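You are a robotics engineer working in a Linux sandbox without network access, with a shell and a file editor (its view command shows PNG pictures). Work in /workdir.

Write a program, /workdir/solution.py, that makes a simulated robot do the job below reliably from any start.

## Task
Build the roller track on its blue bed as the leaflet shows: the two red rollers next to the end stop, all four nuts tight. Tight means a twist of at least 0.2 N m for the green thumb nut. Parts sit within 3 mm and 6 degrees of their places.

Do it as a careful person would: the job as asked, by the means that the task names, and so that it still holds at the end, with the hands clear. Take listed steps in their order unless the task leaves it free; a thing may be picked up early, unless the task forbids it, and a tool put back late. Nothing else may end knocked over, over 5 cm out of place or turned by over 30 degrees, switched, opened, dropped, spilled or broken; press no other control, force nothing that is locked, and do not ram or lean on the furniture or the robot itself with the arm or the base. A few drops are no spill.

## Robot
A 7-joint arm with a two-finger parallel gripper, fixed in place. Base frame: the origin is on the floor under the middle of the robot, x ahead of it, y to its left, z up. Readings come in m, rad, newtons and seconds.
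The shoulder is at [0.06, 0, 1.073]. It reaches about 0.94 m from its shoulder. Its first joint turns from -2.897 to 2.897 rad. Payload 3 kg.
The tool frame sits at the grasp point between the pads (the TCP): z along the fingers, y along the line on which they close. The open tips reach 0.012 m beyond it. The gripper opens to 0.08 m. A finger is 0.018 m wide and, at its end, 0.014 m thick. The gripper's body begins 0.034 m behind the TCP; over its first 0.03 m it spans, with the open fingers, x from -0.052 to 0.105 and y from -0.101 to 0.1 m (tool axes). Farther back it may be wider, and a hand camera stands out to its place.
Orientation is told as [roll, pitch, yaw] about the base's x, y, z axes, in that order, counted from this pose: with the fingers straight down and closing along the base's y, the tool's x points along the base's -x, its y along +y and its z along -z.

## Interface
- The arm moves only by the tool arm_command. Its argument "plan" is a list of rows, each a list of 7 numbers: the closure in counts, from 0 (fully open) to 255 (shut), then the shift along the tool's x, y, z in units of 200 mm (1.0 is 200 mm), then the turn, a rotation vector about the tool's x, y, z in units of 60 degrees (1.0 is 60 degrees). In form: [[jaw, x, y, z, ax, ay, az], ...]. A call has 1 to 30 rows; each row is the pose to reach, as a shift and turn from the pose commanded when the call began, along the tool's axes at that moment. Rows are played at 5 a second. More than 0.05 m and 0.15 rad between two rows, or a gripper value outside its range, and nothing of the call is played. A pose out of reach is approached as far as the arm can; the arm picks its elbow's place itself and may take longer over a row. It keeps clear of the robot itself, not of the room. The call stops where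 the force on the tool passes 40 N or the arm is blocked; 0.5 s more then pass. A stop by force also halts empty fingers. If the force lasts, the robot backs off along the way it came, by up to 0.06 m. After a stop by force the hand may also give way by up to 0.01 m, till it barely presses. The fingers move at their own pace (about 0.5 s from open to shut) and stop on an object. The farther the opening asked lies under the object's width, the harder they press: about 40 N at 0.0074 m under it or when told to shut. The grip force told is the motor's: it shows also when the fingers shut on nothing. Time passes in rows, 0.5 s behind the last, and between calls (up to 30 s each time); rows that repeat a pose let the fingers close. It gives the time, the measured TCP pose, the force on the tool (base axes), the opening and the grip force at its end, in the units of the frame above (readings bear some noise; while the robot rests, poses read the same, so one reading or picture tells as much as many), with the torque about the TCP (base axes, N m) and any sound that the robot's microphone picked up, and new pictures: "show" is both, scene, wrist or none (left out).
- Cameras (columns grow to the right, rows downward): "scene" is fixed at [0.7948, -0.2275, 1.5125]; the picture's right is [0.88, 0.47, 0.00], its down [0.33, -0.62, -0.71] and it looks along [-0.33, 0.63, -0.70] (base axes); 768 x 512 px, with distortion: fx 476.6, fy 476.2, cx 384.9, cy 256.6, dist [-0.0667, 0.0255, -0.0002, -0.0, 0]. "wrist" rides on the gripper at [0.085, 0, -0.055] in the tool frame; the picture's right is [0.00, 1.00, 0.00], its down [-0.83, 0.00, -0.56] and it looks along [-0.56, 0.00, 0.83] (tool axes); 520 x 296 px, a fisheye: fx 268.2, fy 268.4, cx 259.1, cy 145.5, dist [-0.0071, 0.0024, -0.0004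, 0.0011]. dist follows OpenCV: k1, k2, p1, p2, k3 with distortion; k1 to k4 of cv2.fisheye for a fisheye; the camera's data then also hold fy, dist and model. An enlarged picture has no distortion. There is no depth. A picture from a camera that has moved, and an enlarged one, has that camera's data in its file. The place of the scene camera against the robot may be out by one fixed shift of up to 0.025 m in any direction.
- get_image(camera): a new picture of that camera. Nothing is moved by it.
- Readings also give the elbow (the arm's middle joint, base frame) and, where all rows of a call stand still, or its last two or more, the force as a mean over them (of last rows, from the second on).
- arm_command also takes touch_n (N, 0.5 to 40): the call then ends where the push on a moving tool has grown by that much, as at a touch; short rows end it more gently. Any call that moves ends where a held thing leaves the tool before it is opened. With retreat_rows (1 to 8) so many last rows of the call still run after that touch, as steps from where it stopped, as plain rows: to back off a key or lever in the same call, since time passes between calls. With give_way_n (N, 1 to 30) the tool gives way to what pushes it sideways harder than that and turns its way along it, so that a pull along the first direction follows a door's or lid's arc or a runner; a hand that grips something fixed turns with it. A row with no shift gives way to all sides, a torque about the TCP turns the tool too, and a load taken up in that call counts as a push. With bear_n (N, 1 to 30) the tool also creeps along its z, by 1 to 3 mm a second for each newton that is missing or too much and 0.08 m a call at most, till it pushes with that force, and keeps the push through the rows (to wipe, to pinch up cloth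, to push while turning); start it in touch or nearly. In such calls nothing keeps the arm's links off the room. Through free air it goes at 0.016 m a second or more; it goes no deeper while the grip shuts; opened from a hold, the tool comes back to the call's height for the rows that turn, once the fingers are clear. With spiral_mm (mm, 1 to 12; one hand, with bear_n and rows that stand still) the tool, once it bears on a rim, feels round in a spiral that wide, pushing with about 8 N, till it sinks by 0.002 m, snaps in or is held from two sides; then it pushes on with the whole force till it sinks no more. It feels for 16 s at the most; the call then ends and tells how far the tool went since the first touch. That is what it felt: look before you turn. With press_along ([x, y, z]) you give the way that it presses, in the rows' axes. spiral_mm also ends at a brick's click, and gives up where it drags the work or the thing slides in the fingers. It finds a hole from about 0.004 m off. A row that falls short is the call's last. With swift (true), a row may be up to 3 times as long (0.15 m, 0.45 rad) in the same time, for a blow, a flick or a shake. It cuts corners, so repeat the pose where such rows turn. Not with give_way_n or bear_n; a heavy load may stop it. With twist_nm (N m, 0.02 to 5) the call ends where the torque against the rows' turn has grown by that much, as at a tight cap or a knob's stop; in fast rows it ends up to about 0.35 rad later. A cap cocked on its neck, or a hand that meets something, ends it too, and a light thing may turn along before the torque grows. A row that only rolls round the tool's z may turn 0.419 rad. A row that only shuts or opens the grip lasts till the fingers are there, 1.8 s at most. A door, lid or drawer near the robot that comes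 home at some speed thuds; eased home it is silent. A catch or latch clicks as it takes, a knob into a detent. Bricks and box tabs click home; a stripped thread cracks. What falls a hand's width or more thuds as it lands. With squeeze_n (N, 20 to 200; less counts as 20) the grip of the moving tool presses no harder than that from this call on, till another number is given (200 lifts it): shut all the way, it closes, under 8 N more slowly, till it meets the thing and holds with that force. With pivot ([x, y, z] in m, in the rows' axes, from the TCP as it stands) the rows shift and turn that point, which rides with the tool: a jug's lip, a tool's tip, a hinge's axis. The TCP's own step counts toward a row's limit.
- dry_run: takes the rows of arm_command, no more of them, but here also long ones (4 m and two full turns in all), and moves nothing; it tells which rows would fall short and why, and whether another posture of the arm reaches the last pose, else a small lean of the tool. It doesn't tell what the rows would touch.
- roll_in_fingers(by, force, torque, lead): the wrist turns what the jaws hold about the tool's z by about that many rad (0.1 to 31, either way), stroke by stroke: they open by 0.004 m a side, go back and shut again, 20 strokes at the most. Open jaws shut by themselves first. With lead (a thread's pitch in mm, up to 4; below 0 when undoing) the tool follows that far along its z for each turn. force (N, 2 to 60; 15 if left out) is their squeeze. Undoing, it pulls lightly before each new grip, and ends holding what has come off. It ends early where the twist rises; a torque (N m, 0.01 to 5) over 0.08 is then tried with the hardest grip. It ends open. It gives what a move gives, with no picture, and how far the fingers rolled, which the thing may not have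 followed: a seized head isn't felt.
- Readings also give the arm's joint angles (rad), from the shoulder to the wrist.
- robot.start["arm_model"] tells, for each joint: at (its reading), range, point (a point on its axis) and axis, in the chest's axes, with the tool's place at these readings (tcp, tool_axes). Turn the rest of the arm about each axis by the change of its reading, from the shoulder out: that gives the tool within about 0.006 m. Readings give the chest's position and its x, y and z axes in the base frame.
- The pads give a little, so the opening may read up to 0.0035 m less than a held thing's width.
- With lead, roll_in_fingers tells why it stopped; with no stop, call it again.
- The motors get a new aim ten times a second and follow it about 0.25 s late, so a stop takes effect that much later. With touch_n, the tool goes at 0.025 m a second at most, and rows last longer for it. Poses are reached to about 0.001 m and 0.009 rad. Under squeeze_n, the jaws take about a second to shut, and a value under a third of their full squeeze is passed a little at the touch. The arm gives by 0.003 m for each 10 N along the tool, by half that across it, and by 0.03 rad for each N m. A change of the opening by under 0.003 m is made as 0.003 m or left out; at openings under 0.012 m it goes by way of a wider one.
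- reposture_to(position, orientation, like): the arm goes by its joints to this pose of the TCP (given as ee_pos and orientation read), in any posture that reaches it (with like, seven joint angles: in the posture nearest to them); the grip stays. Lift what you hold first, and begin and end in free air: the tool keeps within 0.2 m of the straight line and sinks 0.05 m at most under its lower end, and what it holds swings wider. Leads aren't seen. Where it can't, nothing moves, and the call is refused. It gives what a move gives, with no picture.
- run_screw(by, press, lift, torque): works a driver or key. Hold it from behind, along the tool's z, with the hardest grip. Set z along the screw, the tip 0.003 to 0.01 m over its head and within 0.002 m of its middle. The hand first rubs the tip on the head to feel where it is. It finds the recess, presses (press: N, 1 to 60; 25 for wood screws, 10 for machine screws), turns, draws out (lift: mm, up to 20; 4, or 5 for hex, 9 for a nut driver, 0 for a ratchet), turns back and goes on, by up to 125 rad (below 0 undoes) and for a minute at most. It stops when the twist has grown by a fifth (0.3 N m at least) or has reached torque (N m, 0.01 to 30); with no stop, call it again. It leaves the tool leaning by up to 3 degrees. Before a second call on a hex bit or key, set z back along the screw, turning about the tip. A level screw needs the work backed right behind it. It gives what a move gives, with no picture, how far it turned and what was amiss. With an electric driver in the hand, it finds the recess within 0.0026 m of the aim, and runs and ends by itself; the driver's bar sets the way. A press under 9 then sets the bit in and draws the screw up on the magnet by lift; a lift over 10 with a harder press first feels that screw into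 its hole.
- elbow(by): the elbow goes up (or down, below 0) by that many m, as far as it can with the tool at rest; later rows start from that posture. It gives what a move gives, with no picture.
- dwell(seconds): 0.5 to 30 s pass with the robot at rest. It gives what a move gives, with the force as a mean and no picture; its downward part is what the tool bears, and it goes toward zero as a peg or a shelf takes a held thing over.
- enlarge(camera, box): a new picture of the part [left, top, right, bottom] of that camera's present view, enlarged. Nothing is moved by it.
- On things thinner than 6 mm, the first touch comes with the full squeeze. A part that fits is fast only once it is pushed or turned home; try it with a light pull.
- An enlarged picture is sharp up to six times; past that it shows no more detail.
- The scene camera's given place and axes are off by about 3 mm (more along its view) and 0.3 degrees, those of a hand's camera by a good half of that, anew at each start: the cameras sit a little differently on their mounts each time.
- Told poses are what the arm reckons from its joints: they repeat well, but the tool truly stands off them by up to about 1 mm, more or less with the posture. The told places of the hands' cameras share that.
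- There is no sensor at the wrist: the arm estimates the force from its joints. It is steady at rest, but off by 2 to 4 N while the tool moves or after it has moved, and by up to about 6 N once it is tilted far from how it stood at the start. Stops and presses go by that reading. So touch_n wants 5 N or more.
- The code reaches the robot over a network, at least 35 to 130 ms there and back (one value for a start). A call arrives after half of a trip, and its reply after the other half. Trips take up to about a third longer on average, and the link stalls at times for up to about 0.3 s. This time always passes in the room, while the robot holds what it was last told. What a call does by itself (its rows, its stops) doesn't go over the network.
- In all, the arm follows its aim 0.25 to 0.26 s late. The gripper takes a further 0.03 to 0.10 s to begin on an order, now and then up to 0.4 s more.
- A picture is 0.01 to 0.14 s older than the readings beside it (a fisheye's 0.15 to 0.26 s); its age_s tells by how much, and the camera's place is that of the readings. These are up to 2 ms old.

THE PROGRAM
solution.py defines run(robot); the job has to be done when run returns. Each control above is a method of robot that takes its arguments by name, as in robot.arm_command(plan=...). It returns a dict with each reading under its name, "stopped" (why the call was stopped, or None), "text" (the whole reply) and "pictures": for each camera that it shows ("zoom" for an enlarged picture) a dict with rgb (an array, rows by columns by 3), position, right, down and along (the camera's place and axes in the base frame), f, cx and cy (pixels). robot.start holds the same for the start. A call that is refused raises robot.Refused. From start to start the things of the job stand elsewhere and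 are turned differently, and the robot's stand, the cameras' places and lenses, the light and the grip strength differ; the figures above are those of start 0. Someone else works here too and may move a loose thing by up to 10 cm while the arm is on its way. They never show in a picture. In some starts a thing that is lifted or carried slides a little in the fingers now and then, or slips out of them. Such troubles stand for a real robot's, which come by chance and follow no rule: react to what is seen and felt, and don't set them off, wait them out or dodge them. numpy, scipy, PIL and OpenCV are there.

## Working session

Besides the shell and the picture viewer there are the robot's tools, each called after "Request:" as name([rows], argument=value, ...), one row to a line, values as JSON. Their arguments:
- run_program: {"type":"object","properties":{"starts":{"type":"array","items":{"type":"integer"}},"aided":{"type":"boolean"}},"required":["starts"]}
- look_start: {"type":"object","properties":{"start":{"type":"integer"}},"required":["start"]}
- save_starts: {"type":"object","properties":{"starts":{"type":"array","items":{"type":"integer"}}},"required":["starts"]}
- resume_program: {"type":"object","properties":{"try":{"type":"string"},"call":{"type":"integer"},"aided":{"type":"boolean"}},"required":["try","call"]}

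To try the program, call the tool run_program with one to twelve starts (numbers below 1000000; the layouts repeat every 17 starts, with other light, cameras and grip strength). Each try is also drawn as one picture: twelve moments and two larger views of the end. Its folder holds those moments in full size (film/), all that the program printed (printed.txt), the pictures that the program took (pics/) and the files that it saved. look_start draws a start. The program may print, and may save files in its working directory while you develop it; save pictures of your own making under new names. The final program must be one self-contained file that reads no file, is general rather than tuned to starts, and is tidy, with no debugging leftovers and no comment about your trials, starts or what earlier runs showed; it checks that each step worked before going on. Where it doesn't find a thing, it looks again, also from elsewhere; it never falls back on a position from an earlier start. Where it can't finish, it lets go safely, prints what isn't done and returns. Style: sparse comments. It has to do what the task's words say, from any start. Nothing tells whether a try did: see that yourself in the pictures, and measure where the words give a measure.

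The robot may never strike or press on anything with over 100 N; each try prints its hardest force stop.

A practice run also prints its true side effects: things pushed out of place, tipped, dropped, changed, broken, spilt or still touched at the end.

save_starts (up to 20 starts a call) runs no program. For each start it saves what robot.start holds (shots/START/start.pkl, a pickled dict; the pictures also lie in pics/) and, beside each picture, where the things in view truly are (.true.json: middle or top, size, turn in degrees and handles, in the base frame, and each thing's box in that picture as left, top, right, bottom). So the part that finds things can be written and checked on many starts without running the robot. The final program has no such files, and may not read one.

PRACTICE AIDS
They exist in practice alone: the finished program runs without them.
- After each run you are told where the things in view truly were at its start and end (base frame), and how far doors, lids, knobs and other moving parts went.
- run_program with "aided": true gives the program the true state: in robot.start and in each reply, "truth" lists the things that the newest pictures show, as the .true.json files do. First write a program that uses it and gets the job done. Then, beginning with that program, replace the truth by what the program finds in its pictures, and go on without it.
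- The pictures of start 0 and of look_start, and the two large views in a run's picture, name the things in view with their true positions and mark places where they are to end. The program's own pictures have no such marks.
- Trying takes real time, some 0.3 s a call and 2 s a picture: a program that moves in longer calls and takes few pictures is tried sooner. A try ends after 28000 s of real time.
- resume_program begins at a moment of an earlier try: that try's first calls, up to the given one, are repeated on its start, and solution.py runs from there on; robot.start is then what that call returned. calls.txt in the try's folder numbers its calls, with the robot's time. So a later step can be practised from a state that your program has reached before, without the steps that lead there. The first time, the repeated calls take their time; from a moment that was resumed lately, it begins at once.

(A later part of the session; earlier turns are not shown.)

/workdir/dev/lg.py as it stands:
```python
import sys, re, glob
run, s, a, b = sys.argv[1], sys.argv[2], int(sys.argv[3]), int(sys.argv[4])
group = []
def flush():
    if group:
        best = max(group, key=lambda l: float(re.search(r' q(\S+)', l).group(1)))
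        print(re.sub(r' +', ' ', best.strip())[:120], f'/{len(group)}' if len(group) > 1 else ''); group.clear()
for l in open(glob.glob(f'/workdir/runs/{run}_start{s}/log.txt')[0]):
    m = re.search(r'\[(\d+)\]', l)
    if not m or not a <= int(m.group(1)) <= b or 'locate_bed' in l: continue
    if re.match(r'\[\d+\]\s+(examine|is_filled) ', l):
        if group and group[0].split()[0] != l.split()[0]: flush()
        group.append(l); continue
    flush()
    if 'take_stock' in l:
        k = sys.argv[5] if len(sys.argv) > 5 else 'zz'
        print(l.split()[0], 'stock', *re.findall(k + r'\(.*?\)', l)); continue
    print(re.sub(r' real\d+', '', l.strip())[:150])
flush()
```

```bash
cd /workdir; python3 dev/lg.py 029 464 688 965 gu | grep -v "is_filled\|fill guide\|centre_elb" | cut -c1-135 | head -60; echo; python3 dev/lg.py 029 469 784 1095 gu | grep -v "is_filled\|fill guide\|centre_elb\|make_room\|drag guide" | cut -c1-135 | head -50
```

```text
[688] DROP guide rail d197 from(195 -137 5) at(113 -54 115) -> yellow(193 -106 12)88
[688] TROUBLE the part slipped out of the fingers
[707] stock gu(333 569 745) gu(588 272 753)
[720] examine guide ! z10 q0.87 d(-0.9 2.2 -1.2) r(0.0 0.6 1.1) E(-1.1 -2.3 -1.9) /4
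[724] examine guide ! z12 q0.91 d(0.1 -0.2 0.2) r(-0.2 -0.1 0.1) E(-0.6 -0.0 -0.5) /7
[724] turn_up guide rail (589 273 752)
[724] tip_over guide rail (589 273 752)
[730] grip lean8 yaw2.7 held(-49.0 -0.0 -3.5) op11.5 grip27
[731]   inspect_grip guide ! z112 q0.90 d(0.0 0.5 -0.0) r(-0.0 -0.0 -0.3) E(-0.4 3.4 -0.2)
! [734]  out of reach, approached as far as the arm can: row 9 (row 9: joint 6 at its end (1 is at the shoulder); short by 0.005 m and 
! [735]  out of reach, approached as far as the arm can: row 2 (row 2: joint 6 at its end (1 is at the shoulder); short by 0.006 m and 
! [736]  out of reach, approached as far as the arm can: row 2 (row 2: joint 6 at its end (1 is at the shoulder); short by 0.006 m and 
! [737]  out of reach, approached as far as the arm can: row 2 (row 2: joint 6 at its end (1 is at the shoulder); short by 0.007 m and 
! [738]  out of reach, approached as far as the arm can: row 2 (row 2: joint 6 at its end (1 is at the shoulder); short by 0.006 m and 
! [739]  out of reach, approached as far as the arm can: row 2 (row 2: joint 6 at its end (1 is at the shoulder); short by 0.005 m and 
! [740]  out of reach, approached as far as the arm can: row 2 (row 2: joint 6 at its end (1 is at the shoulder); short by 0.006 m and 
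! [741]  out of reach, approached as far as the arm can: row 1 (row 1: joint 6 at its end (1 is at the shoulder); short by 0.004 m and 
[741] TROUBLE the guide rail did not reach the bed
[769] stock gu(333 569 745) gu(589 273 754)
[781] examine guide ! z10 q0.89 d(-0.6 2.3 -1.5) r(0.0 0.4 1.2) E(-1.0 -2.2 -1.6) /4
[785] examine guide ! z12 q0.86 d(-0.3 0.0 -0.3) r(2.1 -0.1 -0.1) E(-0.4 0.5 0.0) /7
[785] turn_up guide rail (589 273 752)
[785] tip_over guide rail (589 273 752)
[791] grip lean8 yaw2.7 held(-48.8 -0.0 -3.5) op11.5 grip27
[792]   inspect_grip guide ! z112 q0.90 d(-0.0 -0.5 -0.0) r(0.0 0.0 0.2) E(0.1 -0.1 -1.0)
! [795]  out of reach, approached as far as the arm can: row 15 (row 15: joint 6 at its end (1 is at the shoulder); short by 0.004 m an
! [796]  out of reach, approached as far as the arm can: row 2 (row 2: joint 6 at its end (1 is at the shoulder); short by 0.004 m and 
! [797]  out of reach, approached as far as the arm can: row 1 (row 1: joint 6 at its end (1 is at the shoulder); short by 0.004 m and 
! [799]  out of reach, approached as far as the arm can: row 4 (row 4: joint 6 at its end (1 is at the shoulder); short by 0.004 m and 
[806] examine guide z17 q0.61 d(4.3 -3.6 0.5) r(0.0 -0.2 -1.1) (518.6 471.7 756.9) /4
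[810] examine guide ! z54 q0.89 d(0.2 0.1 0.3) r(-0.5 -0.0 0.0) E(0.5 0.2 0.2) /7
[810] turn_up guide rail (529 484 794)
[810] tip_over guide rail (529 484 794)
[816] grip lean0 yaw1.4 held(-0.3 0.0 7.2) op11.2 grip28
[817]   inspect_grip guide ! z108 q0.93 d(-0.0 0.0 0.0) r(0.0 -0.0 0.1) E(0.7 0.1 0.6)
[817] TROUBLE there is no room to turn the guide rail over
! [818] row 6: the held thing left the tool
[818] TROUBLE the part slipped out of the fingers
[837] stock gu(333 569 745) gu(529 461 811)
[849] examine guide z17 q0.48 d(-7.1 -3.5 0.1) r(0.0 -0.1 2.9) (523.5 466.0 756.5) /4
[853] examine guide ! z75 q0.93 d(0.3 0.3 -0.1) r(1.5 0.1 -0.1) E(0.2 -0.5 -0.9) /7
[853] turn_up guide rail (525 461 815)
[853] tip_over guide rail (525 461 815)
[859] grip lean19 yaw1.2 held(0.4 -0.0 3.6) op11.5 grip27
[860]   inspect_grip guide ! z131 q0.93 d(-0.0 -0.1 -0.2) r(0.0 0.0 -0.1) E(0.0 -0.5 -0.1)
[870] examine guide ! z18 q0.69 d(-6.5 0.2 -11.7) r(-0.0 -0.2 0.2) (511.0 481.0 757.6) /4
[874] examine guide ! z55 q0.89 d(-0.3 0.7 0.2) r(1.1 0.0 0.2) E(-0.1 1.0 0.8) /7
[874] turn_up guide rail (516 478 795)
[874] tip_over guide rail (516 478 795)
[881] grip lean0 yaw1.7 held(0.4 -0.0 7.0) op11.2 grip28
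[882]   inspect_grip guide ! z106 q0.90 d(-0.0 -0.6 -0.1) r(0.0 0.0 0.0) E(-0.5 0.4 0.1)
[882] TROUBLE there is no room to turn the guide rail over
[909] stock gu(333 569 745) gu(647 271 747)
[921] examine guide z6 q0.99 d(-0.1 -0.4 -0.9) r(-0.0 -0.1 0.1) E(0.3 -1.5 -0.5) /4
[927] grip lean0 yaw-0.3 held(-49.8 -0.0 8.7) op13.3 grip27
[930]   inspect_grip guide  z107 q0.97 d(0.0 -0.1 0.3) r(0.0 0.1 0.0) E(0.7 -0.7 -0.7)
[932] lower True off(0.3 0.3 0.2) F(-2.9 -1.1 3.0)
[947] examine guide ! z6 q0.92 d(1.0 -1.1 0.3) r(-0.0 0.2 0.1) E(0.3 -0.6 0.7) /4
[951] examine guide ! z7 q0.87 d(0.9 -0.5 -0.0) r(0.0 0.1 -0.0) E(0.1 -0.1 0.3) /4
[951] turn_up guide rail (648 271 747)

[784] DROP guide rail d198 from(-25 -169 16) at(1 -68 112) -> yellow(-6 -95 7)90
[784] TROUBLE the part slipped out of the fingers
[803] stock gu(355 388 747)
[815] examine guide ! z6 q0.96 d(0.0 -0.8 0.4) r(0.0 0.2 0.5) E(-0.2 -0.8 0.4) /4
[819] examine guide ! z7 q0.87 d(-0.1 -0.3 -0.0) r(0.0 -0.1 0.0) E(-0.3 -0.3 0.0) /4
[819] turn_up guide rail (355 388 747)
[819] tip_over guide rail (355 388 747)
[819] way_out (-6 -95 6) (50 -1 0) lean0
[832] examine guide ! z6 q0.94 d(-0.8 -1.0 0.5) r(-0.0 0.2 0.3) E(-0.7 -0.9 -0.2) /4
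[837] examine guide ! z7 q0.90 d(-0.9 -0.4 0.4) r(-0.0 0.1 0.1) E(-0.8 -0.3 -0.4) /4
[837] turn_up guide rail (389 352 747)
[837] tip_over guide rail (389 352 747)
[837] way_out (43 -95 6) (50 -1 0) lean0
[850] examine guide ! z6 q0.93 d(-2.1 -0.9 0.7) r(0.0 0.5 0.3) E(-1.2 -0.8 0.3) /4
[855] examine guide ! z7 q0.88 d(-2.2 -0.0 0.4) r(-0.0 0.4 0.0) E(-1.3 0.0 0.1) /4
[855] turn_up guide rail (424 316 747)
[855] tip_over guide rail (424 316 747)
[855] way_out (93 -96 7) (32 -32 0) lean11
[868] examine guide ! z6 q0.89 d(-1.7 -1.2 -0.5) r(-0.0 -1.1 0.5) E(-0.4 -1.1 0.1) /4
[873] examine guide ! z7 q0.90 d(-1.9 -0.2 -1.0) r(0.0 -1.3 -0.0) E(-0.6 -0.1 -0.4) /4
[873] turn_up guide rail (424 271 747)
[873] tip_over guide rail (424 271 747)
[879] grip lean10 yaw-1.4 held(48.3 0.0 17.4) op11.2 grip40
[880]   inspect_grip guide ! z107 q0.92 d(0.0 -0.0 -0.2) r(0.0 -0.0 0.0) E(-0.5 -0.7 -0.1)
[891] examine guide ! z8 q0.50 d(-2.7 0.8 -12.3) r(-0.0 2.1 0.8) (414.9 443.9 747.9) /4
[895] examine guide ! z54 q0.92 d(-0.3 -0.2 0.1) r(-1.3 -0.2 0.2) E(0.8 -0.1 -0.4) /7
[895] turn_up guide rail (415 441 794)
[895] tip_over guide rail (415 441 794)
[904] grip lean1 yaw1.6 held(0.4 0.0 6.4) op11.2 grip40
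[905]   inspect_grip guide ! z107 q0.97 d(0.0 -0.2 -0.2) r(-0.0 0.0 0.1) E(0.7 -0.9 -0.2)
[905] TROUBLE there is no room to turn the guide rail over
[932] stock gu(497 107 747)
[944] examine guide ! z6 q0.95 d(0.3 -0.9 1.0) r(-0.0 0.1 0.5) E(-0.1 -0.9 0.7) /4
[948] examine guide ! z7 q0.90 d(0.1 0.0 0.6) r(-0.0 -0.1 0.0) E(-0.2 0.1 0.3) /4
[948] turn_up guide rail (497 107 747)
[948] tip_over guide rail (497 107 747)
[954] grip lean0 yaw2.0 held(0.1 0.0 6.8) op11.2 grip40
[955]   inspect_grip guide ! z108 q0.97 d(-0.0 -0.0 0.2) r(0.0 0.0 0.1) E(-0.4 -0.2 0.1)
[955] TROUBLE there is no room to turn the guide rail over
[980] stock gu(637 257 747)
[993] examine guide ! z7 q0.94 d(-0.1 -0.2 -0.5) r(-0.0 -0.1 0.3) E(-0.3 -0.2 0.1) /4
[997] examine guide ! z7 q0.93 d(-0.2 0.0 -0.4) r(0.0 0.0 -0.0) E(-0.4 0.1 0.2) /4
[997] turn_up guide rail (637 258 747)
[997] tip_over guide rail (637 258 747)
[1003] grip lean0 yaw3.0 held(-0.4 0.0 7.2) op11.0 grip40
[1004]   inspect_grip guide ! z107 q0.97 d(0.0 -0.5 -0.2) r(-0.0 0.0 -0.2) E(-0.0 -0.7 0.1)
! [1006]  out of reach, approached as far as the arm can: row 5 (row 5: joint 6 at its end (1 is at the shoulder); short by 0.008 m and
[1006] TROUBLE the arm was stopped: out of reach
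[1033] stock gu(557 38 746)
[1045] examine guide ! z6 q0.94 d(0.3 -0.8 0.9) r(0.0 0.2 0.5) E(-0.5 -0.8 0.2) /4
```

```bash
cd /workdir; python3 dev/lg.py 029 459 290 470 ke | grep -v "fill keeper\|centre_elb\|make_room\|drag keeper" | cut -c1-135 | head -36; echo; python3 dev/lg.py 029 465 531 660 sp | grep -v "is_filled\|centre_elb\|make_room\|drag spacer" | cut -c1-135 | head -30; echo;  python3 dev/lg.py 029 472 570 730 sp | grep -v "is_filled\|centre_elb\|make_room\|drag spacer" | cut -c1-135 | head -36
```

```text
[290] DROP keeper bar d247 from(39 -245 12) at(11 -59 112) -> keeper(16 -92 3)0
[290] TROUBLE the part slipped out of the fingers
[309] stock ke(369 387 752) ke(447 477 742)
[317] is_filled keeper z36 q0.96 d(-0.1 -0.3 -4.7) r(2.7 0.2 0.1) (562.2 589.1 776.0) 
[321] examine keeper z2 q0.92 d(0.1 -0.1 -1.3) r(0.0 -0.3 0.3) E(0.1 -0.1 -1.3) /4
[325] examine keeper z12 q0.95 d(0.2 0.6 -1.3) r(-0.0 -0.4 0.1) E(0.2 0.8 -1.2) /4
[332] grip lean0 yaw1.4 held(0.3 0.0 5.0) op13.3 grip32
[335]   inspect_grip keeper z107 q0.92 d(0.0 0.0 0.5) r(0.0 0.1 0.0) E(0.1 0.1 -1.5)
[338] lower True off(-1.1 -0.4 7.7) F(-0.1 -0.3 0.0)
[351] is_filled keeper z44 q0.93 d(-0.7 -0.1 2.9) r(-13.1 0.2 0.0) E(0.9 -0.1 -0.3) 
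[351] TROUBLE the keeper bar does not sit in its place
[370] stock ke(447 477 742) ke(562 589 784)
[378] is_filled keeper z45 q0.83 d(-0.2 -0.3 -0.2) r(-13.2 0.7 -0.2) E(1.0 -0.5 1.3) /6
[382] examine keeper z13 q0.00 d(0.0 0.0 0.0) r(0.0 0.0 0.0) (562.5 589.0 753.1) /4
[386] examine keeper z44 q0.97 d(0.2 -0.1 0.0) r(-2.4 0.2 -0.0) E(0.6 -0.0 -0.4) /7
[390] examine keeper z2 q0.93 d(0.1 -0.5 -1.2) r(0.0 -0.4 -0.0) E(0.2 -0.6 -1.1) /4
[390] way_out (-1 68 44) (0 -50 0) lean0
! [395] row 12: the force on the tool passed its limit at 40 N (the readings are from after the stop)
[401] examine keeper z13 q0.85 d(-2.4 13.4 -0.3) r(-0.0 -0.0 -0.0) E(-1.8 -5.6 -28.2) /4
[405] examine keeper z40 q0.95 d(-0.3 0.1 -0.0) r(6.8 0.0 -0.0) E(0.5 -0.3 -0.6) /7
[411] grip lean10 yaw-1.8 held(1.1 0.0 12.1) op13.0 grip32
[413]   inspect_grip keeper z102 q0.99 d(-0.0 -0.0 -1.0) r(0.0 0.0 0.1) E(-0.3 0.1 -1.6)
[416] lower True off(0.0 -0.1 0.3) F(0.8 0.4 2.3)
[429] is_filled keeper z40 q0.98 d(-0.2 0.8 -0.4) r(-0.5 -0.0 -0.0) E(0.4 -0.0 -0.7) 
[433] examine keeper z2 q0.94 d(0.1 0.5 -1.5) r(-0.0 -0.2 0.0) E(0.3 -0.1 -1.5) /4
[433] way_out (15 -92 2) (50 1 0) lean0
[445] examine keeper z2 q0.94 d(0.7 -0.3 -1.5) r(-0.0 -0.3 -0.2) E(0.4 0.1 -1.5) /4
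[445] way_out (65 -91 2) None
[445] TROUBLE no keeper bar can be taken
[465] stock ke(479 439 742)

[531] DROP spacer d269 from(435 -59 9) at(237 -53 117) -> short (255 -59 6)90
[531] TROUBLE the part slipped out of the fingers
[550] stock sp(482 405 749) sp(696 335 748)
[550] fill spacer (142 -68 53)
[558] examine spacer z9 q1.00 d(-0.1 0.1 0.0) r(0.0 0.0 0.0) E(0.4 0.3 0.3) 
[560] examine spacer z9 q0.58 d(-0.1 -0.3 -0.0) r(0.0 0.0 0.0) E(-0.8 -0.2 3.2) 
[563] examine spacer! z7 q0.88 d(0.6 -0.5 0.1) r(37.9 0.0 -0.0) E(-0.7 -0.1 -0.4) /5
[563] turn_up spacer (695 335 747)
[563] way_out (49 -145 9) None
[565] examine spacer z9 q0.54 d(6.4 13.5 -0.0) r(0.0 0.0 0.0) E(6.1 13.4 3.2) 
[568] examine spacer! z7 q0.97 d(0.6 -0.0 0.0) r(0.4 0.0 -0.0) E(-0.6 -0.1 -0.4) /5
[574] grip lean0 yaw2.7 held(3.8 0.0 7.2) op12.2 grip34
[583] examine spacer z9 q0.53 d(0.8 0.1 -0.0) r(0.0 0.0 0.0) E(1.0 0.2 3.2) 
[586] examine spacer! z7 q0.97 d(0.4 0.1 0.1) r(-0.1 0.0 0.0) E(-0.9 0.3 0.3) /5
[586] turn_up spacer (531 245 747)
[588] examine spacer z9 q0.52 d(0.9 -0.0 -0.0) r(0.0 0.0 0.0) E(1.1 0.2 3.2) 
[591] examine spacer! z7 q0.96 d(0.4 -0.0 0.1) r(0.0 0.0 -0.0) E(-0.8 0.2 0.4) /5
[597] grip lean45 yaw1.6 held(-4.9 -0.0 9.1) op12.2 grip34
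[605] examine spacer z9 q0.96 d(-6.9 -0.0 -0.0) r(0.0 0.0 0.0) E(0.5 0.0 0.2) 
[608] examine spacer z9 q0.98 d(-6.9 -0.0 -0.2) r(0.0 0.0 0.0) E(0.5 0.0 0.1) /5
[614] grip lean0 yaw0.0 held(0.1 -0.0 4.8) op13.3 grip34
[616]   inspect_grip spacer z110 q0.98 d(-0.0 -0.0 0.1) r(0.0 -0.1 -0.0) E(0.4 -0.2 0.6)
[618] lower True off(0.0 0.5 0.2) F(0.4 0.1 1.2)
[627] fill spacer (142 68 53)
[629] examine spacer z9 q1.00 d(0.0 0.0 0.0) r(0.0 0.0 0.0) E(0.4 0.4 0.3) 
[629] way_out (49 -145 9) None
[629] TROUBLE no spacer can be taken
[648] stock sp(482 405 749)
[648] fill spacer (142 68 53)
[656] examine spacer z9 q1.00 d(-0.1 -0.2 0.0) r(0.0 0.0 0.0) E(0.3 0.2 0.3) 

[570] DROP spacer d352 from(-299 -83 10) at(-66 -82 114) -> short (-144 -103 7)90
[570] TROUBLE the part slipped out of the fingers
[589] stock sp(726 418 749) sp(583 495 747)
[589] fill spacer (142 -68 53)
[597] examine spacer z9 q0.42 d(-0.2 -0.5 -0.0) r(0.0 0.0 0.0) E(-0.6 0.8 2.6) 
[600] examine spacer! z6 q0.93 d(0.8 -0.5 0.6) r(2.4 0.0 -0.0) E(0.2 0.8 0.2) /5
[600] turn_up spacer (584 495 746)
[602] examine spacer z9 q1.00 d(0.7 0.1 0.0) r(0.0 0.0 0.0) E(-0.8 0.9 -0.4) 
! [609] row 23: the held thing left the tool heard: thud
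[609] TROUBLE the part slipped out of the fingers
[628] stock sp(584 495 746) sp(725 419 749)
[628] fill spacer (142 -68 53)
[636] examine spacer z9 q0.00 d(0.0 0.0 0.0) r(0.0 0.0 0.0) (334.2 641.1 748.6) 
[639] examine spacer z51 q0.52 d(-0.4 0.5 -0.1) r(1.0 -0.1 -0.7) (339.2 644.9 791.2) /9
[639] TROUBLE the spacer is not where it was seen
[658] stock sp(584 495 746) sp(725 419 749)
[658] fill spacer (142 -68 53)
[667] examine spacer z9 q0.50 d(-1.0 -0.4 -0.0) r(0.0 0.0 0.0) E(-0.8 0.5 2.6) 
[670] examine spacer! z6 q0.92 d(0.4 -0.3 -0.4) r(-0.4 0.0 0.0) E(-0.2 0.6 -0.1) /5
[670] turn_up spacer (584 494 746)
[672] examine spacer z9 q1.00 d(0.1 -0.3 0.0) r(0.0 0.0 0.0) E(-0.3 0.5 -0.4) 
[678] grip lean10 yaw1.3 held(0.0 0.0 6.1) op13.0 grip45
[682]   inspect_grip spacer z108 q0.95 d(-0.0 -0.1 -0.3) r(0.0 -0.1 0.0) E(1.0 0.4 -0.6)
[688] lower True off(0.8 0.1 -0.0) F(0.6 0.1 1.2)
[697] fill spacer (142 68 53)
[699] examine spacer z9 q0.49 d(-0.5 0.1 -0.0) r(0.0 0.0 0.0) E(-0.7 0.7 2.6) 
[702] examine spacer! z6 q0.96 d(0.4 0.1 -0.0) r(0.6 0.0 -0.0) E(-0.2 0.7 -0.2) /5
[702] turn_up spacer (583 494 746)
[702] way_out (-144 -101 7) None
[702] TROUBLE no spacer can be taken
[721] stock sp(583 494 746)
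[721] fill spacer (142 68 53)
[729] examine spacer z9 q0.49 d(-0.2 0.1 0.0) r(0.0 0.0 0.0) E(-0.3 0.8 2.6) 
```

```bash
cd /workdir && wc -l src/* && cat build.sh && cat src/70_grasps.py
```

```text
    66 src/10_head.py
   160 src/20_arm.py
    54 src/30_view.py
   265 src/40_shapes.py
   132 src/50_fit.py
   132 src/55_chart.py
    46 src/60_eye.py
    76 src/65_room.py
   168 src/70_grasps.py
   273 src/75_bench.py
   298 src/80_hand.py
   328 src/85_job.py
  1998 total
#!/bin/bash
# usage: build.sh [dev tails...]
cd /workdir; cat src/*.py "$@" > solution.py; python3 -m py_compile solution.py && wc -l solution.py


# ---------------------------------------------------------------- choosing how to hold things

LEAST_GAP = 1.0 * MM
MOST_LEAN = math.radians(48)
NUT_OPENING = 36 * MM


def facing_axes(part):
    """The upright tool along the part, with the wrist well inside its range."""
    middle = azimuth(part.pos) + sum(YAW_RANGE) / 2
    return tool_axes(middle + wrap(part.yaw - middle, math.pi))


def jaw_width(part, across=Y):
    return 2 * part.kind.half[np.abs(across @ part.axes).argmax()]


def holds(part, floor):
    """Poses of the tool that grip the part above the floor, each with its cost."""
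    kind, (frame, half) = part.kind, part.frame()
    rolls = both_ways(8, 15, 20, 24, 27, 30, 38, 45) if kind in ROLLERS else [0.0]
    slides = both_ways(*{STEEL: (10, 20, 35), RED: (10, 20, 35), RAIL: (25, 50), KEEPER: (23, 46), STOP: (20, 40)}.get(kind, (4,)))
    yaws = np.arange(24) * math.pi / 12 if part.round else np.arange(4) * math.pi / 2
    curved = kind in ROLLERS or (kind in RINGS and not part.round)
    body, upward = kind.solids[0], frame[:, 2] @ part.axes
    crown = body.centre @ upward + body.half @ np.abs(upward)
    most_back = kind.depth + (0.2 * crown if curved else min(crown, 10 * MM) - 2.5 * MM)
    for yaw, roll, pitch in itertools.product(yaws, rolls, both_ways(10, 20, 30, 45)):
        axes = frame @ tool_axes(yaw, math.radians(roll), math.radians(pitch))
        width, along, up = jaw_width(part, axes[:, 1]), frame @ heading(yaw), unit(Z - axes[2, 1] * axes[:, 1])
        if lean_of(axes) > MOST_LEAN or width > 0.065:
            continue
        for slide, back in itertools.product(slides, (0, 3, 6, 9)):
            if abs(slide) * MM < jaw_width(part, along) / 2 - 2 * MM and not (slide and part.round):
                middle = part.pos + slide * MM * along + max(0.0, half[2] - 10 * MM) * (kind is STOP) * frame[:, 2]
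                pos = middle + (kind.depth - (12 + back) * MM) * axes[:, 2]
                sunk = max(0.0, floor + 1.5 * MM - lowest_tip(pos, axes, width + kind.slack)) / up[2]
                cost = (roll / 25) ** 2 + (pitch / 18) ** 2 + abs(pitch) / 10 * (kind in BARS) + sunk / (10 * MM)
                cost += abs(slide) / (8 if kind is KEEPER else 20) + back / (2 if kind is KEEPER else 0.75)
                cost += curved * max(0.0, back + (sunk - kind.depth) / MM)
                if back * MM + sunk <= most_back + 9 * MM * abs(math.sin(math.radians(pitch))) * (kind not in ROLLERS + RINGS):
                    yield cost, pos + sunk * up, axes


def finger_tips(pos, axes, opening):
    return pos + np.array([(0, side * (opening / 2 + 7 * MM), 12 * MM) for side in (-1, 1)]) @ axes.T


def squared(held):
    """The held part, in the tool's frame, as the pads line it up."""
    across = held.axes[:, np.abs(held.axes[1]).argmax()]
    hinge = np.cross(across * np.sign(across[1]), Y)
    return Part(held.kind, held.pos * [1, 0, 1], turn(unit(hinge) * math.asin(np.linalg.norm(hinge))) @ held.axes)


def as_held(part, pos, axes):
    """The part in the tool's frame, once it is gripped at this pose. A ring's y is then along the tool's."""
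    spin = (angle_of(axes[:, 1] @ part.axes) - math.pi / 2) * part.round
    return squared(Part(part.kind, part.pos, part.axes @ turn(spin * Z)).seen_from(pos, axes))


def tool_pose(held, target, spin=0.0):
    """Where the tool must be for the held part to lie at the target, spun about the upright."""
    axes = turn(spin * Z) @ target.axes @ held.axes.T
    return target.pos - axes @ held.pos, axes


def release_rise(held, target, pos, axes):
    """A keeper is let go above its seat, as the finger tips would meet the rollers."""
    return max(0.0, target.pos[2] - lowest_tip(pos, axes, jaw_width(held))) if held.kind is KEEPER else 0.0


def best_placing(held, target, room, near_yaw):
    """The cost and the spin about the upright at which the held part is best set at the target."""
    best, (pos, axes) = (math.inf, None), tool_pose(held, target)
    rise = release_rise(held, target, pos, axes) * Z
    lowest = min(lowest_tip(pos + rise, axes, jaw_width(held)), lowest_palm(pos + rise, axes))
    if lean_of(axes) > MOST_LEAN or lowest < room.height:
        return best
    any_way = target.upright and (held.kind in RINGS or (held.kind is STOP and underside(target) < room.height + 4 * MM))
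    for spin in np.arange(0, 24, 1 if any_way else 12 if target.upright else 24) * math.pi / 12:
        pos, axes = tool_pose(held, target, spin)
        cost = 0.1 * abs(wrist_yaw(pos, axes) - near_yaw) + 0.5 * tightness(spare_reach(pos, axes) / 2)
        if cost < best[0] and reachable(pos + rise, axes, 4 * MM) and reachable(pos + rise + 0.07 * Z, axes, 2 * MM):
            gap = room.gap(pos + rise, axes, jaw_width(held) + 2 * MM)
            if gap > 0 and cost + tightness(gap) < best[0]:
                best = cost + tightness(gap), spin
    return best


def best_hold(part, room, near_yaw, use=lambda pos, axes: 0.0, most_cost=math.inf):
    """The pose in which the part is best taken, or None; use adds what a hold costs later on."""
    best, own = (most_cost, None), part.world(part.kind.cloud)
    options = [(cost + 0.1 * abs(wrist_yaw(pos, axes) - near_yaw), pos, axes)
               for cost, pos, axes in holds(part, room.floor_under(part))
               if reachable(pos, axes, 5 * MM) and spare_reach(pos - 0.03 * axes[:, 2], axes) > 5 * MM]
    for cost, pos, axes in sorted(options, key=lambda option: option[0]):
        if cost >= best[0]:
            break
        gap = math.inf
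        for offset in (0 * Z, -0.02 * axes[:, 2], 0.02 * Z - 0.03 * axes[:, 2], 0.015 * Z, 0.04 * Z):
            if gap > LEAST_GAP and cost + tightness(gap) < best[0]:
                gap = min(gap, room.gap(pos + offset, axes, jaw_width(part, axes[:, 1]) + part.kind.slack))
        cost += tightness(gap) + 0.5 * tightness(spare_reach(pos, axes) / 2)
        if gap > LEAST_GAP and cost < best[0] and hand_gap(own, pos, axes, 0.2) > 3 * MM:
            best = min(best, (cost + use(pos, axes), (pos, axes)), key=lambda option: option[0])
    return best[1]


def best_stroke(target, room):
    """Where a nut on its stud is turned from, and how far; the tool leans where it must."""
    best, yaws = (0.0, None, None), np.linspace(YAW_RANGE[0] + 0.1, YAW_RANGE[1] - 0.1, 51)
    for pitch in np.radians(both_ways(12, 22, 32)):
        pos = target.pos + (underside(target) + 3 * MM - lowest_tip(target.pos, tool_axes(0, 0, pitch), 0)) * Z
        turns = [tool_axes(azimuth(pos) + yaw, 0, pitch) for yaw in yaws]
        clear = [reachable(pos, axes, 5 * MM) and room.gap(pos, axes, NUT_OPENING) > 2.5 * MM for axes in turns]
        for free, run in itertools.groupby(range(len(yaws)), key=clear.__getitem__):
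            run = list(run)
            if free and yaws[run[-1]] - yaws[run[0]] > best[0] + 0.25:
                best = yaws[run[-1]] - yaws[run[0]], pos, turns[run[-1]]
        if best[0] > 1.4:
            break
    return best


def tipping_pose(held, bed, room, rollers):
    """Where a bar that is held on edge rests aslant on the bed's walls or on the rollers, to fall flat when let go."""
    best = 0.0, None
    yaws, top = ((0.0, math.pi), ROLLER_TOP + 1) if rollers else ((-math.pi / 2, math.pi / 2), WALL_TOP)
    for across, yaw, roll in itertools.product(both_ways(12, 24, 36), yaws, (-0.84, 0.84)):
        axes = bed.axes @ tool_axes(yaw, roll)
        part = held.placed(np.zeros(3), axes)
        pos = bed.at(0, across, top) - part.pos + (part.pos[2] - underside(part)) * Z
        if reachable(pos, axes) and reachable(pos + 0.1 * Z, axes):
            opening = jaw_width(held) + (8 if rollers else 14) * MM
            gap = min(room.gap(pos, axes, opening), room.gap(pos + 0.01 * Z, axes, opening, held))
            best = max(best, (gap, (pos, axes, opening)), key=lambda option: option[0])
    return best[1]


def righted(place):
    """The fallen part at this place after a quarter turn toward upright, or so nearly one that it settles so."""
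    frame, half = place.frame()
    for share, sign in itertools.product((0.0, 0.25, 0.5), (1, -1)):
        part = place.moved(np.r_[0, 0, 0, sign * (math.pi / 2 - share * math.atan2(half[2], half[0])) * frame[:, 1]])
        if part.kind is not NUT or part.axes[2, 2] > place.axes[2, 2]:
            yield part.shifted((underside(place) - underside(part)) * Z)


def dragging(part, shift, room):
    """How shut fingers that bear on the part can shift it: its shift, their pose and their stroke, or None."""
    along, across = part.level.T[:2]
    if part.kind in ROLLERS:
        # Sideways it rolls, so the fingers go twice as far, and no farther than their tips are wide.
        shift = shift * min(1.0, 12 * MM / max(abs(shift @ across), 1e-6))
    rolled = (shift @ across) * across * (part.kind in ROLLERS)
    top = np.array([*part.pos[:2], topside(part)]) - 0.4 * rolled
    yaw, lengthwise = angle_of(shift) if part.round else part.yaw, abs(unit(shift) @ along) > 0.95
    slides = both_ways(0.12, 0.25, 0.4, 0.55, 0.7) if lengthwise and part.kind in ROLLERS + BARS else [0.0]
    for pitch, slide, quarter in itertools.product(both_ways(0.2, 0.4, 0.6), slides, (1, 3, 0, 2)):
        axes = tool_axes(yaw + quarter * math.pi / 2, 0, pitch)
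        pos = top + slide * part.kind.half[0] * along - axes @ (-9 * np.sign(pitch), 0, 12) * MM
        path = pos + np.linspace(0, 1, 6)[:, None] * (shift + rolled)
        if all(reachable(at, axes) and room.gap(at, axes, 0.0) > 0 for at in (*path, pos + 0.02 * Z, path[-1] + 0.02 * Z)):
            return shift, (pos, axes), shift + rolled
    return None
```

```bash
cd /workdir && cat src/85_job.py
```

```text
# ---------------------------------------------------------------- the job

NUT_FELT, NUT_TIGHT, NUT_LIMIT = 0.28, 0.26, 0.45
NUT_RUN = 9.5 * MM
MOST_SETBACKS, MOST_SHUFFLES = 25, 8


def guides(seat):
    """The places on the bed (mm) that take this seat's part, and how far above the seat it meets them."""
    x, y, z = seat.pos / MM
    bottom = z - seat.kind.half[2] / MM
    if seat.kind in ROLLERS:
        return [(x, side * 68, WALL_TOP) for side in (-1, 1)], 14 * MM
    if seat.kind is STOP:
        return [(*pin, WALL_TOP) for pin in PINS], (WALL_TOP - bottom) * MM
    return [(end, y, STUD_TOP) for end in ((-142, 142) if seat.kind in BARS else (x,))], (STUD_TOP - bottom) * MM


def sits_at(part, target, above=2.5 * MM):
    """Whether both ends of the part are at the target, or by no more than this above it."""
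    ends = np.array([(side * target.kind.extent[0], 0, 0) for side in (-1, 1)])
    misses = target.local(part.world(ends)) - ends
    rolled = part.kind in BARS and abs(part.axes[2, 1]) > 0.1
    return not rolled and max(map(flat, misses)) < 3 * MM and -2.2 * MM < misses[:, 2].min() and misses[:, 2].max() < above


class Builder(Worker):
    def __init__(self, robot):
        super().__init__(robot)
        self.calibrated, self.sighted, self.tried = False, False, None

    def find_work(self):
        """Finds the bed, first where the scene camera suggests, then calibrates the hand camera."""
        bench = self.bench
        scene = View(self.arm.ask("get_image", camera="scene")["pictures"]["scene"])
        overview = Chart([scene], SHOULDER * [1, 1, 0] + bench.height * Z, 0.9, 4 * MM)
        bearings = [azimuth(bed.pos) for bed, _ in overview.candidates(BED, 0.0, np.eye(3), 1)]
        for bearing in bearings + [azimuth(self.arm.pos) + change for change in (0.0, 0.9, -0.9)]:
            chart = self.chart(self.survey_views(bearing), bearing)
            if bench.find_bed(chart):
                break
        else:
            raise Trouble("the bed was not found")
        if abs(wrap(azimuth(bench.bed.pos) - bearing)) > 0.2:
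            bearing = azimuth(bench.bed.pos)
            chart = self.chart(self.survey_views(bearing), bearing)
        bench.take_stock(chart, (NUT, SPACER))
        rings = sorted(filter(bench.lies_plainly, bench.loose),
                       key=lambda ring: abs(flat(ring.pos - SHOULDER) - 0.55) + 0.3 * (ring.kind is NUT))
        if not any(self.calibrate(ring) for ring in rings):
            raise Trouble("the hand camera could not be calibrated")
        for view in chart.views:
            view.remount(self.eye.mount)
        self.calibrated, bench.loose = True, []
        self.take_stock(self.chart(chart.views, bearing))

    def take_stock(self, chart):
        if not self.bench.find_bed(chart):
            raise Trouble("the bed was not found")
        self.sighted = False
        self.bench.take_stock(chart)

    def survey(self):
        bearing = azimuth(self.bench.bed.pos)
        self.take_stock(self.chart(self.survey_views(bearing), bearing))

    def locate_bed(self, views, hiding):
        bench = self.bench
        level = Part(BED, np.array([*bench.bed.pos[:2], bench.height]), bench.bed.level)
        bed, support = fit(level, views, freedoms((3, 3, 1), (0.1, 0.1, 0.8)), bench.solid_things(bench.bed) + [hiding])
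        if support < 0.5:
            raise Trouble("the bed is not where it was seen")
        bench.bed, self.sighted = bed, True

    def take(self, part, target, fallen_too=False):
        """Lifts the part if it can be held so as to reach the target; returns whether it was."""
        hold = part.upright and self.bench.hold_for(part, target, self.yaw)
        self.examine(part, hold[1] if hold else facing_axes(part))
        if (part.upright or fallen_too) and (hold := self.bench.hold_for(part, target, self.yaw)):
            self.grip(part, *hold)
        return self.held is not None

    def put_at(self, place):
        _, spin = best_placing(self.held, place, self.bench.room(place.pos), self.yaw)
        if spin is not None:
            self.set_down(*tool_pose(self.held, place, spin))
        return spin is not None

    def relocate(self, part, places):
        """Carries the part to the first of the places for which it can be held; returns whether it did."""
        places = iter(places)
        for place in places:
            if self.bench.hold_for(part, place, self.yaw):
                if self.take(part, place, fallen_too=True) and not any(map(self.put_at, itertools.chain([place], places))):
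                    raise Trouble(f"there is no room to set the {part.kind.name} down")
                return part not in self.bench.loose
        return False

    def move_aside(self, part):
        return self.relocate(part, filter(self.bench.stays_free, self.bench.places_aside(part)))

    def tip_over(self, part):
        """Lays a bar that lies on edge flat on the bed; returns whether it did."""
        arm, bench = self.arm, self.bench
        there = bench.room(bench.bed.pos, part)

        def tipping(held):
            return tipping_pose(held, bench.bed, there, rollers=bool(bench.built))

        hold = best_hold(part, bench.room(part.pos, part), self.yaw,
                         lambda pos, axes: 0.0 if tipping(as_held(part, pos, axes)) else math.inf)
        if not hold:
            return False
        self.grip(part, *hold)
        self.inspect_grip()
        if not (pose := tipping(self.held)):
            raise Trouble(f"there is no room to turn the {part.kind.name} over")
        pos, axes, opening = pose
        self.go(pos, axes)
        arm.feel(pos - 1.5 * MM * Z, axes)
        if arm.pos[2] > pos[2] + 4 * MM:
            raise Trouble(f"the {part.kind.name} did not reach the bed")
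        tilted = self.held.placed(arm.pos, arm.axes)
        self.let_go(opening - jaw_width(self.held))
        arm.feel(arm.aim[0] - 0.025 * arm.axes[:, 2], force=10.0)
        bench.loose.append(lying(part.kind, tilted.level, tilted.pos, underside(tilted)))
        return True

    def turn_up(self, part):
        """Gives a fallen part a quarter turn toward upright; returns whether it did."""
        if part.kind in BARS:
            return self.tip_over(part)
        places = itertools.islice(self.bench.places_aside(part), 3)
        return self.relocate(part, (pose for place in places for pose in righted(place)))

    def make_room(self, part, target):
        """Moves a thing that is in the way, or else the part itself; returns whether it did."""
        bench = self.bench
        others = sorted((other for other in bench.loose if other is not part and part.upright),
                        key=lambda other: min(flat(other.pos - part.pos), flat(other.pos - target.pos)))
        if any(bench.hold_for(part, target, self.yaw, other) and self.move_aside(other) for other in others[:4]):
            return True
        if not best_hold(part, bench.room(part.pos, part), self.yaw):
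            return self.drag(part)

        def serves(place):
            goals = [target] if part.upright else righted(place)
            return (part.kind in BARS and not part.upright) or any(bench.hold_for(place, goal, self.yaw, part) for goal in goals)

        return self.relocate(part, filter(serves, bench.places_aside(part)))

    def prepare(self):
        """While the bed is bare, deals with parts that could not be taken later on."""
        bench = self.bench
        for part in [part for part in bench.loose if part.kind in BARS and not bench.stand_of(part)]:
            self.examine(part, facing_axes(part))
            if not part.upright:
                self.tip_over(part)
        for part in list(bench.loose):
            if part.kind not in ROLLERS and not bench.stays_free(part):
                self.move_aside(part)

    def fetch(self, seat):
        """Lifts a part for the seat, after righting it or moving what is in the way."""
        [target] = self.bench.on_bed([seat])
        for _ in range(MOST_SHUFFLES):
            parts = self.bench.supply(seat.kind)
            for part in parts:
                if self.take(part, target):
                    return
                if not part.upright and self.turn_up(part):
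                    break
            else:
                if not any(self.make_room(part, target) for part in parts):
                    break
        raise Trouble(f"no {seat.kind.name} can be taken" if parts else f"no {seat.kind.name} was found")

    def insert(self, seat):
        arm, bench, (places, entry) = self.arm, self.bench, guides(seat)
        self.tried = seat
        for retry in range(3):
            [target] = bench.on_bed([seat])
            _, spin = best_placing(self.held, target, bench.room(target.pos), self.yaw)
            if spin is None:
                raise Trouble(f"there is no room to fit the {seat.kind.name}")
            if retry:
                spots = [(bench.bed.at(*place), 0.026) for place in places]
                views = self.observe(spots, tool_pose(self.held, target, spin)[1], wide=True)
                self.locate_bed(views, self.held.placed(arm.pos, arm.axes))
            if self.lower(*bench.on_bed([seat]), spin, entry, NUT_RUN if seat.kind is NUT else 1.6 * MM):
                break
            self.rise()
        else:
            raise Trouble(f"the {seat.kind.name} did not go into its place")
        if seat.kind is KEEPER:
            # Pushed outward against the studs, it gets past the rollers' end caps.
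            arm.feel(arm.aim[0] + 1.5 * MM * np.sign(seat.pos[1]) * bench.bed.axes[:, 1], force=8.0)
            arm.feel(arm.aim[0] - min(2.5 * MM, self.shortfall(target)) * Z)
        self.let_go()

    def tighten(self, seat):
        """Runs the nut down in strokes, until it also resists a slow twist."""
        arm, [target] = self.arm, self.bench.on_bed([seat])
        stroke, pos, axes = best_stroke(target, self.bench.room(target.pos))
        if stroke < 0.5:
            raise Trouble("there is no room to turn the nut")
        self.rise()
        arm.set_opening(NUT_OPENING)
        self.go(pos, axes)
        if arm.feel(pos, axes):
            raise Trouble("the fingers did not get round the nut")
        turned, resisted = 0.0, False
        while turned < 70:
            arm.trim(pos, axes)
            if not fits_jaws(jaw_width(target), arm.set_opening(0.0, squeeze_n=32.0)):
                arm.set_opening(NUT_OPENING)
                raise Trouble("the nut is not on its stud")
            start, proving = self.yaw, resisted
            if proving:
                resisted = arm.screw(0.5, 0.03, twist_nm=NUT_LIMIT)
            else:
                resisted = arm.screw(stroke, feed=MM / math.tau, twist_nm=NUT_FELT)
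            loaded = arm.torque[2]
            arm.set_opening(NUT_OPENING)
            held_back = abs(loaded - arm.torque[2]) > NUT_TIGHT
            if proving and (resisted or held_back):
                return
            resisted = resisted or held_back
            turned += max(start - self.yaw, 0.5)
            arm.screw(self.yaw - start)
            arm.move(pos, axes)
        raise Trouble("the nut does not get tight")

    def sight(self, seat):
        """Looks at the seat from two sides, which also fixes the bed's place."""
        [target] = self.bench.on_bed([seat])
        views = self.observe(spots_on(target), tool_axes(split_axes(self.arm.axes)[1]), wide=True)
        views += self.observe_across(spots_on(target))
        self.locate_bed(views, target)
        return views

    def is_filled(self, seat, above=2.5 * MM):
        """A part that is there but not in place is noted as loose."""
        bench, kind, views = self.bench, seat.kind, self.sight(seat)
        [target], lengthy = bench.on_bed([seat]), kind not in RINGS

        def seen(lift, shift, tilt):
            free = freedoms((shift, shift, 4), (8 * (kind in BARS), tilt * lengthy, 0.5 * shift * lengthy), target.axes)
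            return fit(target.shifted(lift * Z), views, free, bench.solid_things())

        part, support = seen(0.0, 1, 1.5)
        if support < 0.6:
            part, support = best_of(seen(lift, 2.5, 3) for lift in np.arange(5 * MM, guides(seat)[1] + 6 * MM, 10 * MM))
        if support < 0.6 or not self.has_its_colour(part, views):
            return False
        if part.pos[2] > target.pos[2] and not sits_at(part, target, above):
            bench.note_astray(part)
        return sits_at(part, target, above)

    def fill(self, seat):
        if not (seat is self.tried and self.is_filled(seat, NUT_RUN if seat.kind is NUT else 2.5 * MM)):
            if not self.sighted:
                self.sight(seat)
            self.fetch(seat)
            self.insert(seat)
        if seat.kind is NUT:
            self.tighten(seat)
        if not self.is_filled(seat):
            raise Trouble(f"the {seat.kind.name} does not sit in its place")
        self.bench.note_built(seat)

    def unload(self):
        """Sets down what is still in the hand, if possible where it was kept."""
        arm, bench = self.arm, self.bench
        if self.held and arm.opening < 2 * MM:
            bench.dropped, self.held = self.held.placed(arm.pos, arm.axes), None
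        if not self.held:
            return
        home = [self.source] if bench.lies_plainly(self.source) else []
        for place in itertools.chain(home, bench.places_aside(self.source), [self.source]):
            try:
                if self.put_at(place):
                    return
            except Trouble:
                if not self.held or arm.opening < 2 * MM:
                    raise
        raise Trouble(f"the {self.held.kind.name} cannot be set down")

    def build(self):
        bench, setbacks, unsure = self.bench, 0, False
        while len(bench.built) < len(SEATS) and setbacks <= MOST_SETBACKS:
            try:
                self.unload()
                if not self.calibrated:
                    self.find_work()
                elif unsure:
                    self.survey()
                unsure = False
                if not self.tried:
                    self.prepare()
                self.fill(bench.open_seats()[0])
            except Trouble as trouble:
                print(f"Setback: {trouble}.")
                setbacks, unsure = setbacks + 1, True

    def withdraw(self):
        """Leaves the hand empty and clear of the work."""
        with contextlib.suppress(Trouble):
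            self.unload()
        with contextlib.suppress(Trouble):
            if self.held:
                self.arm.feel(np.array([*self.arm.pos[:2], self.bench.height]))
                self.let_go()
            bearing = azimuth(self.arm.pos)
            self.go(self.high_place(bearing, 0.4), tool_axes(bearing))


def run(robot):
    builder = Builder(robot)
    builder.build()
    builder.withdraw()
    missing = collections.Counter(seat.kind.name for seat in SEATS if seat not in builder.bench.built)
    if missing:
        print("Not done:", ", ".join(f"{count} x {name}" for name, count in missing.items()))
    else:
        print("The track is built.")
```

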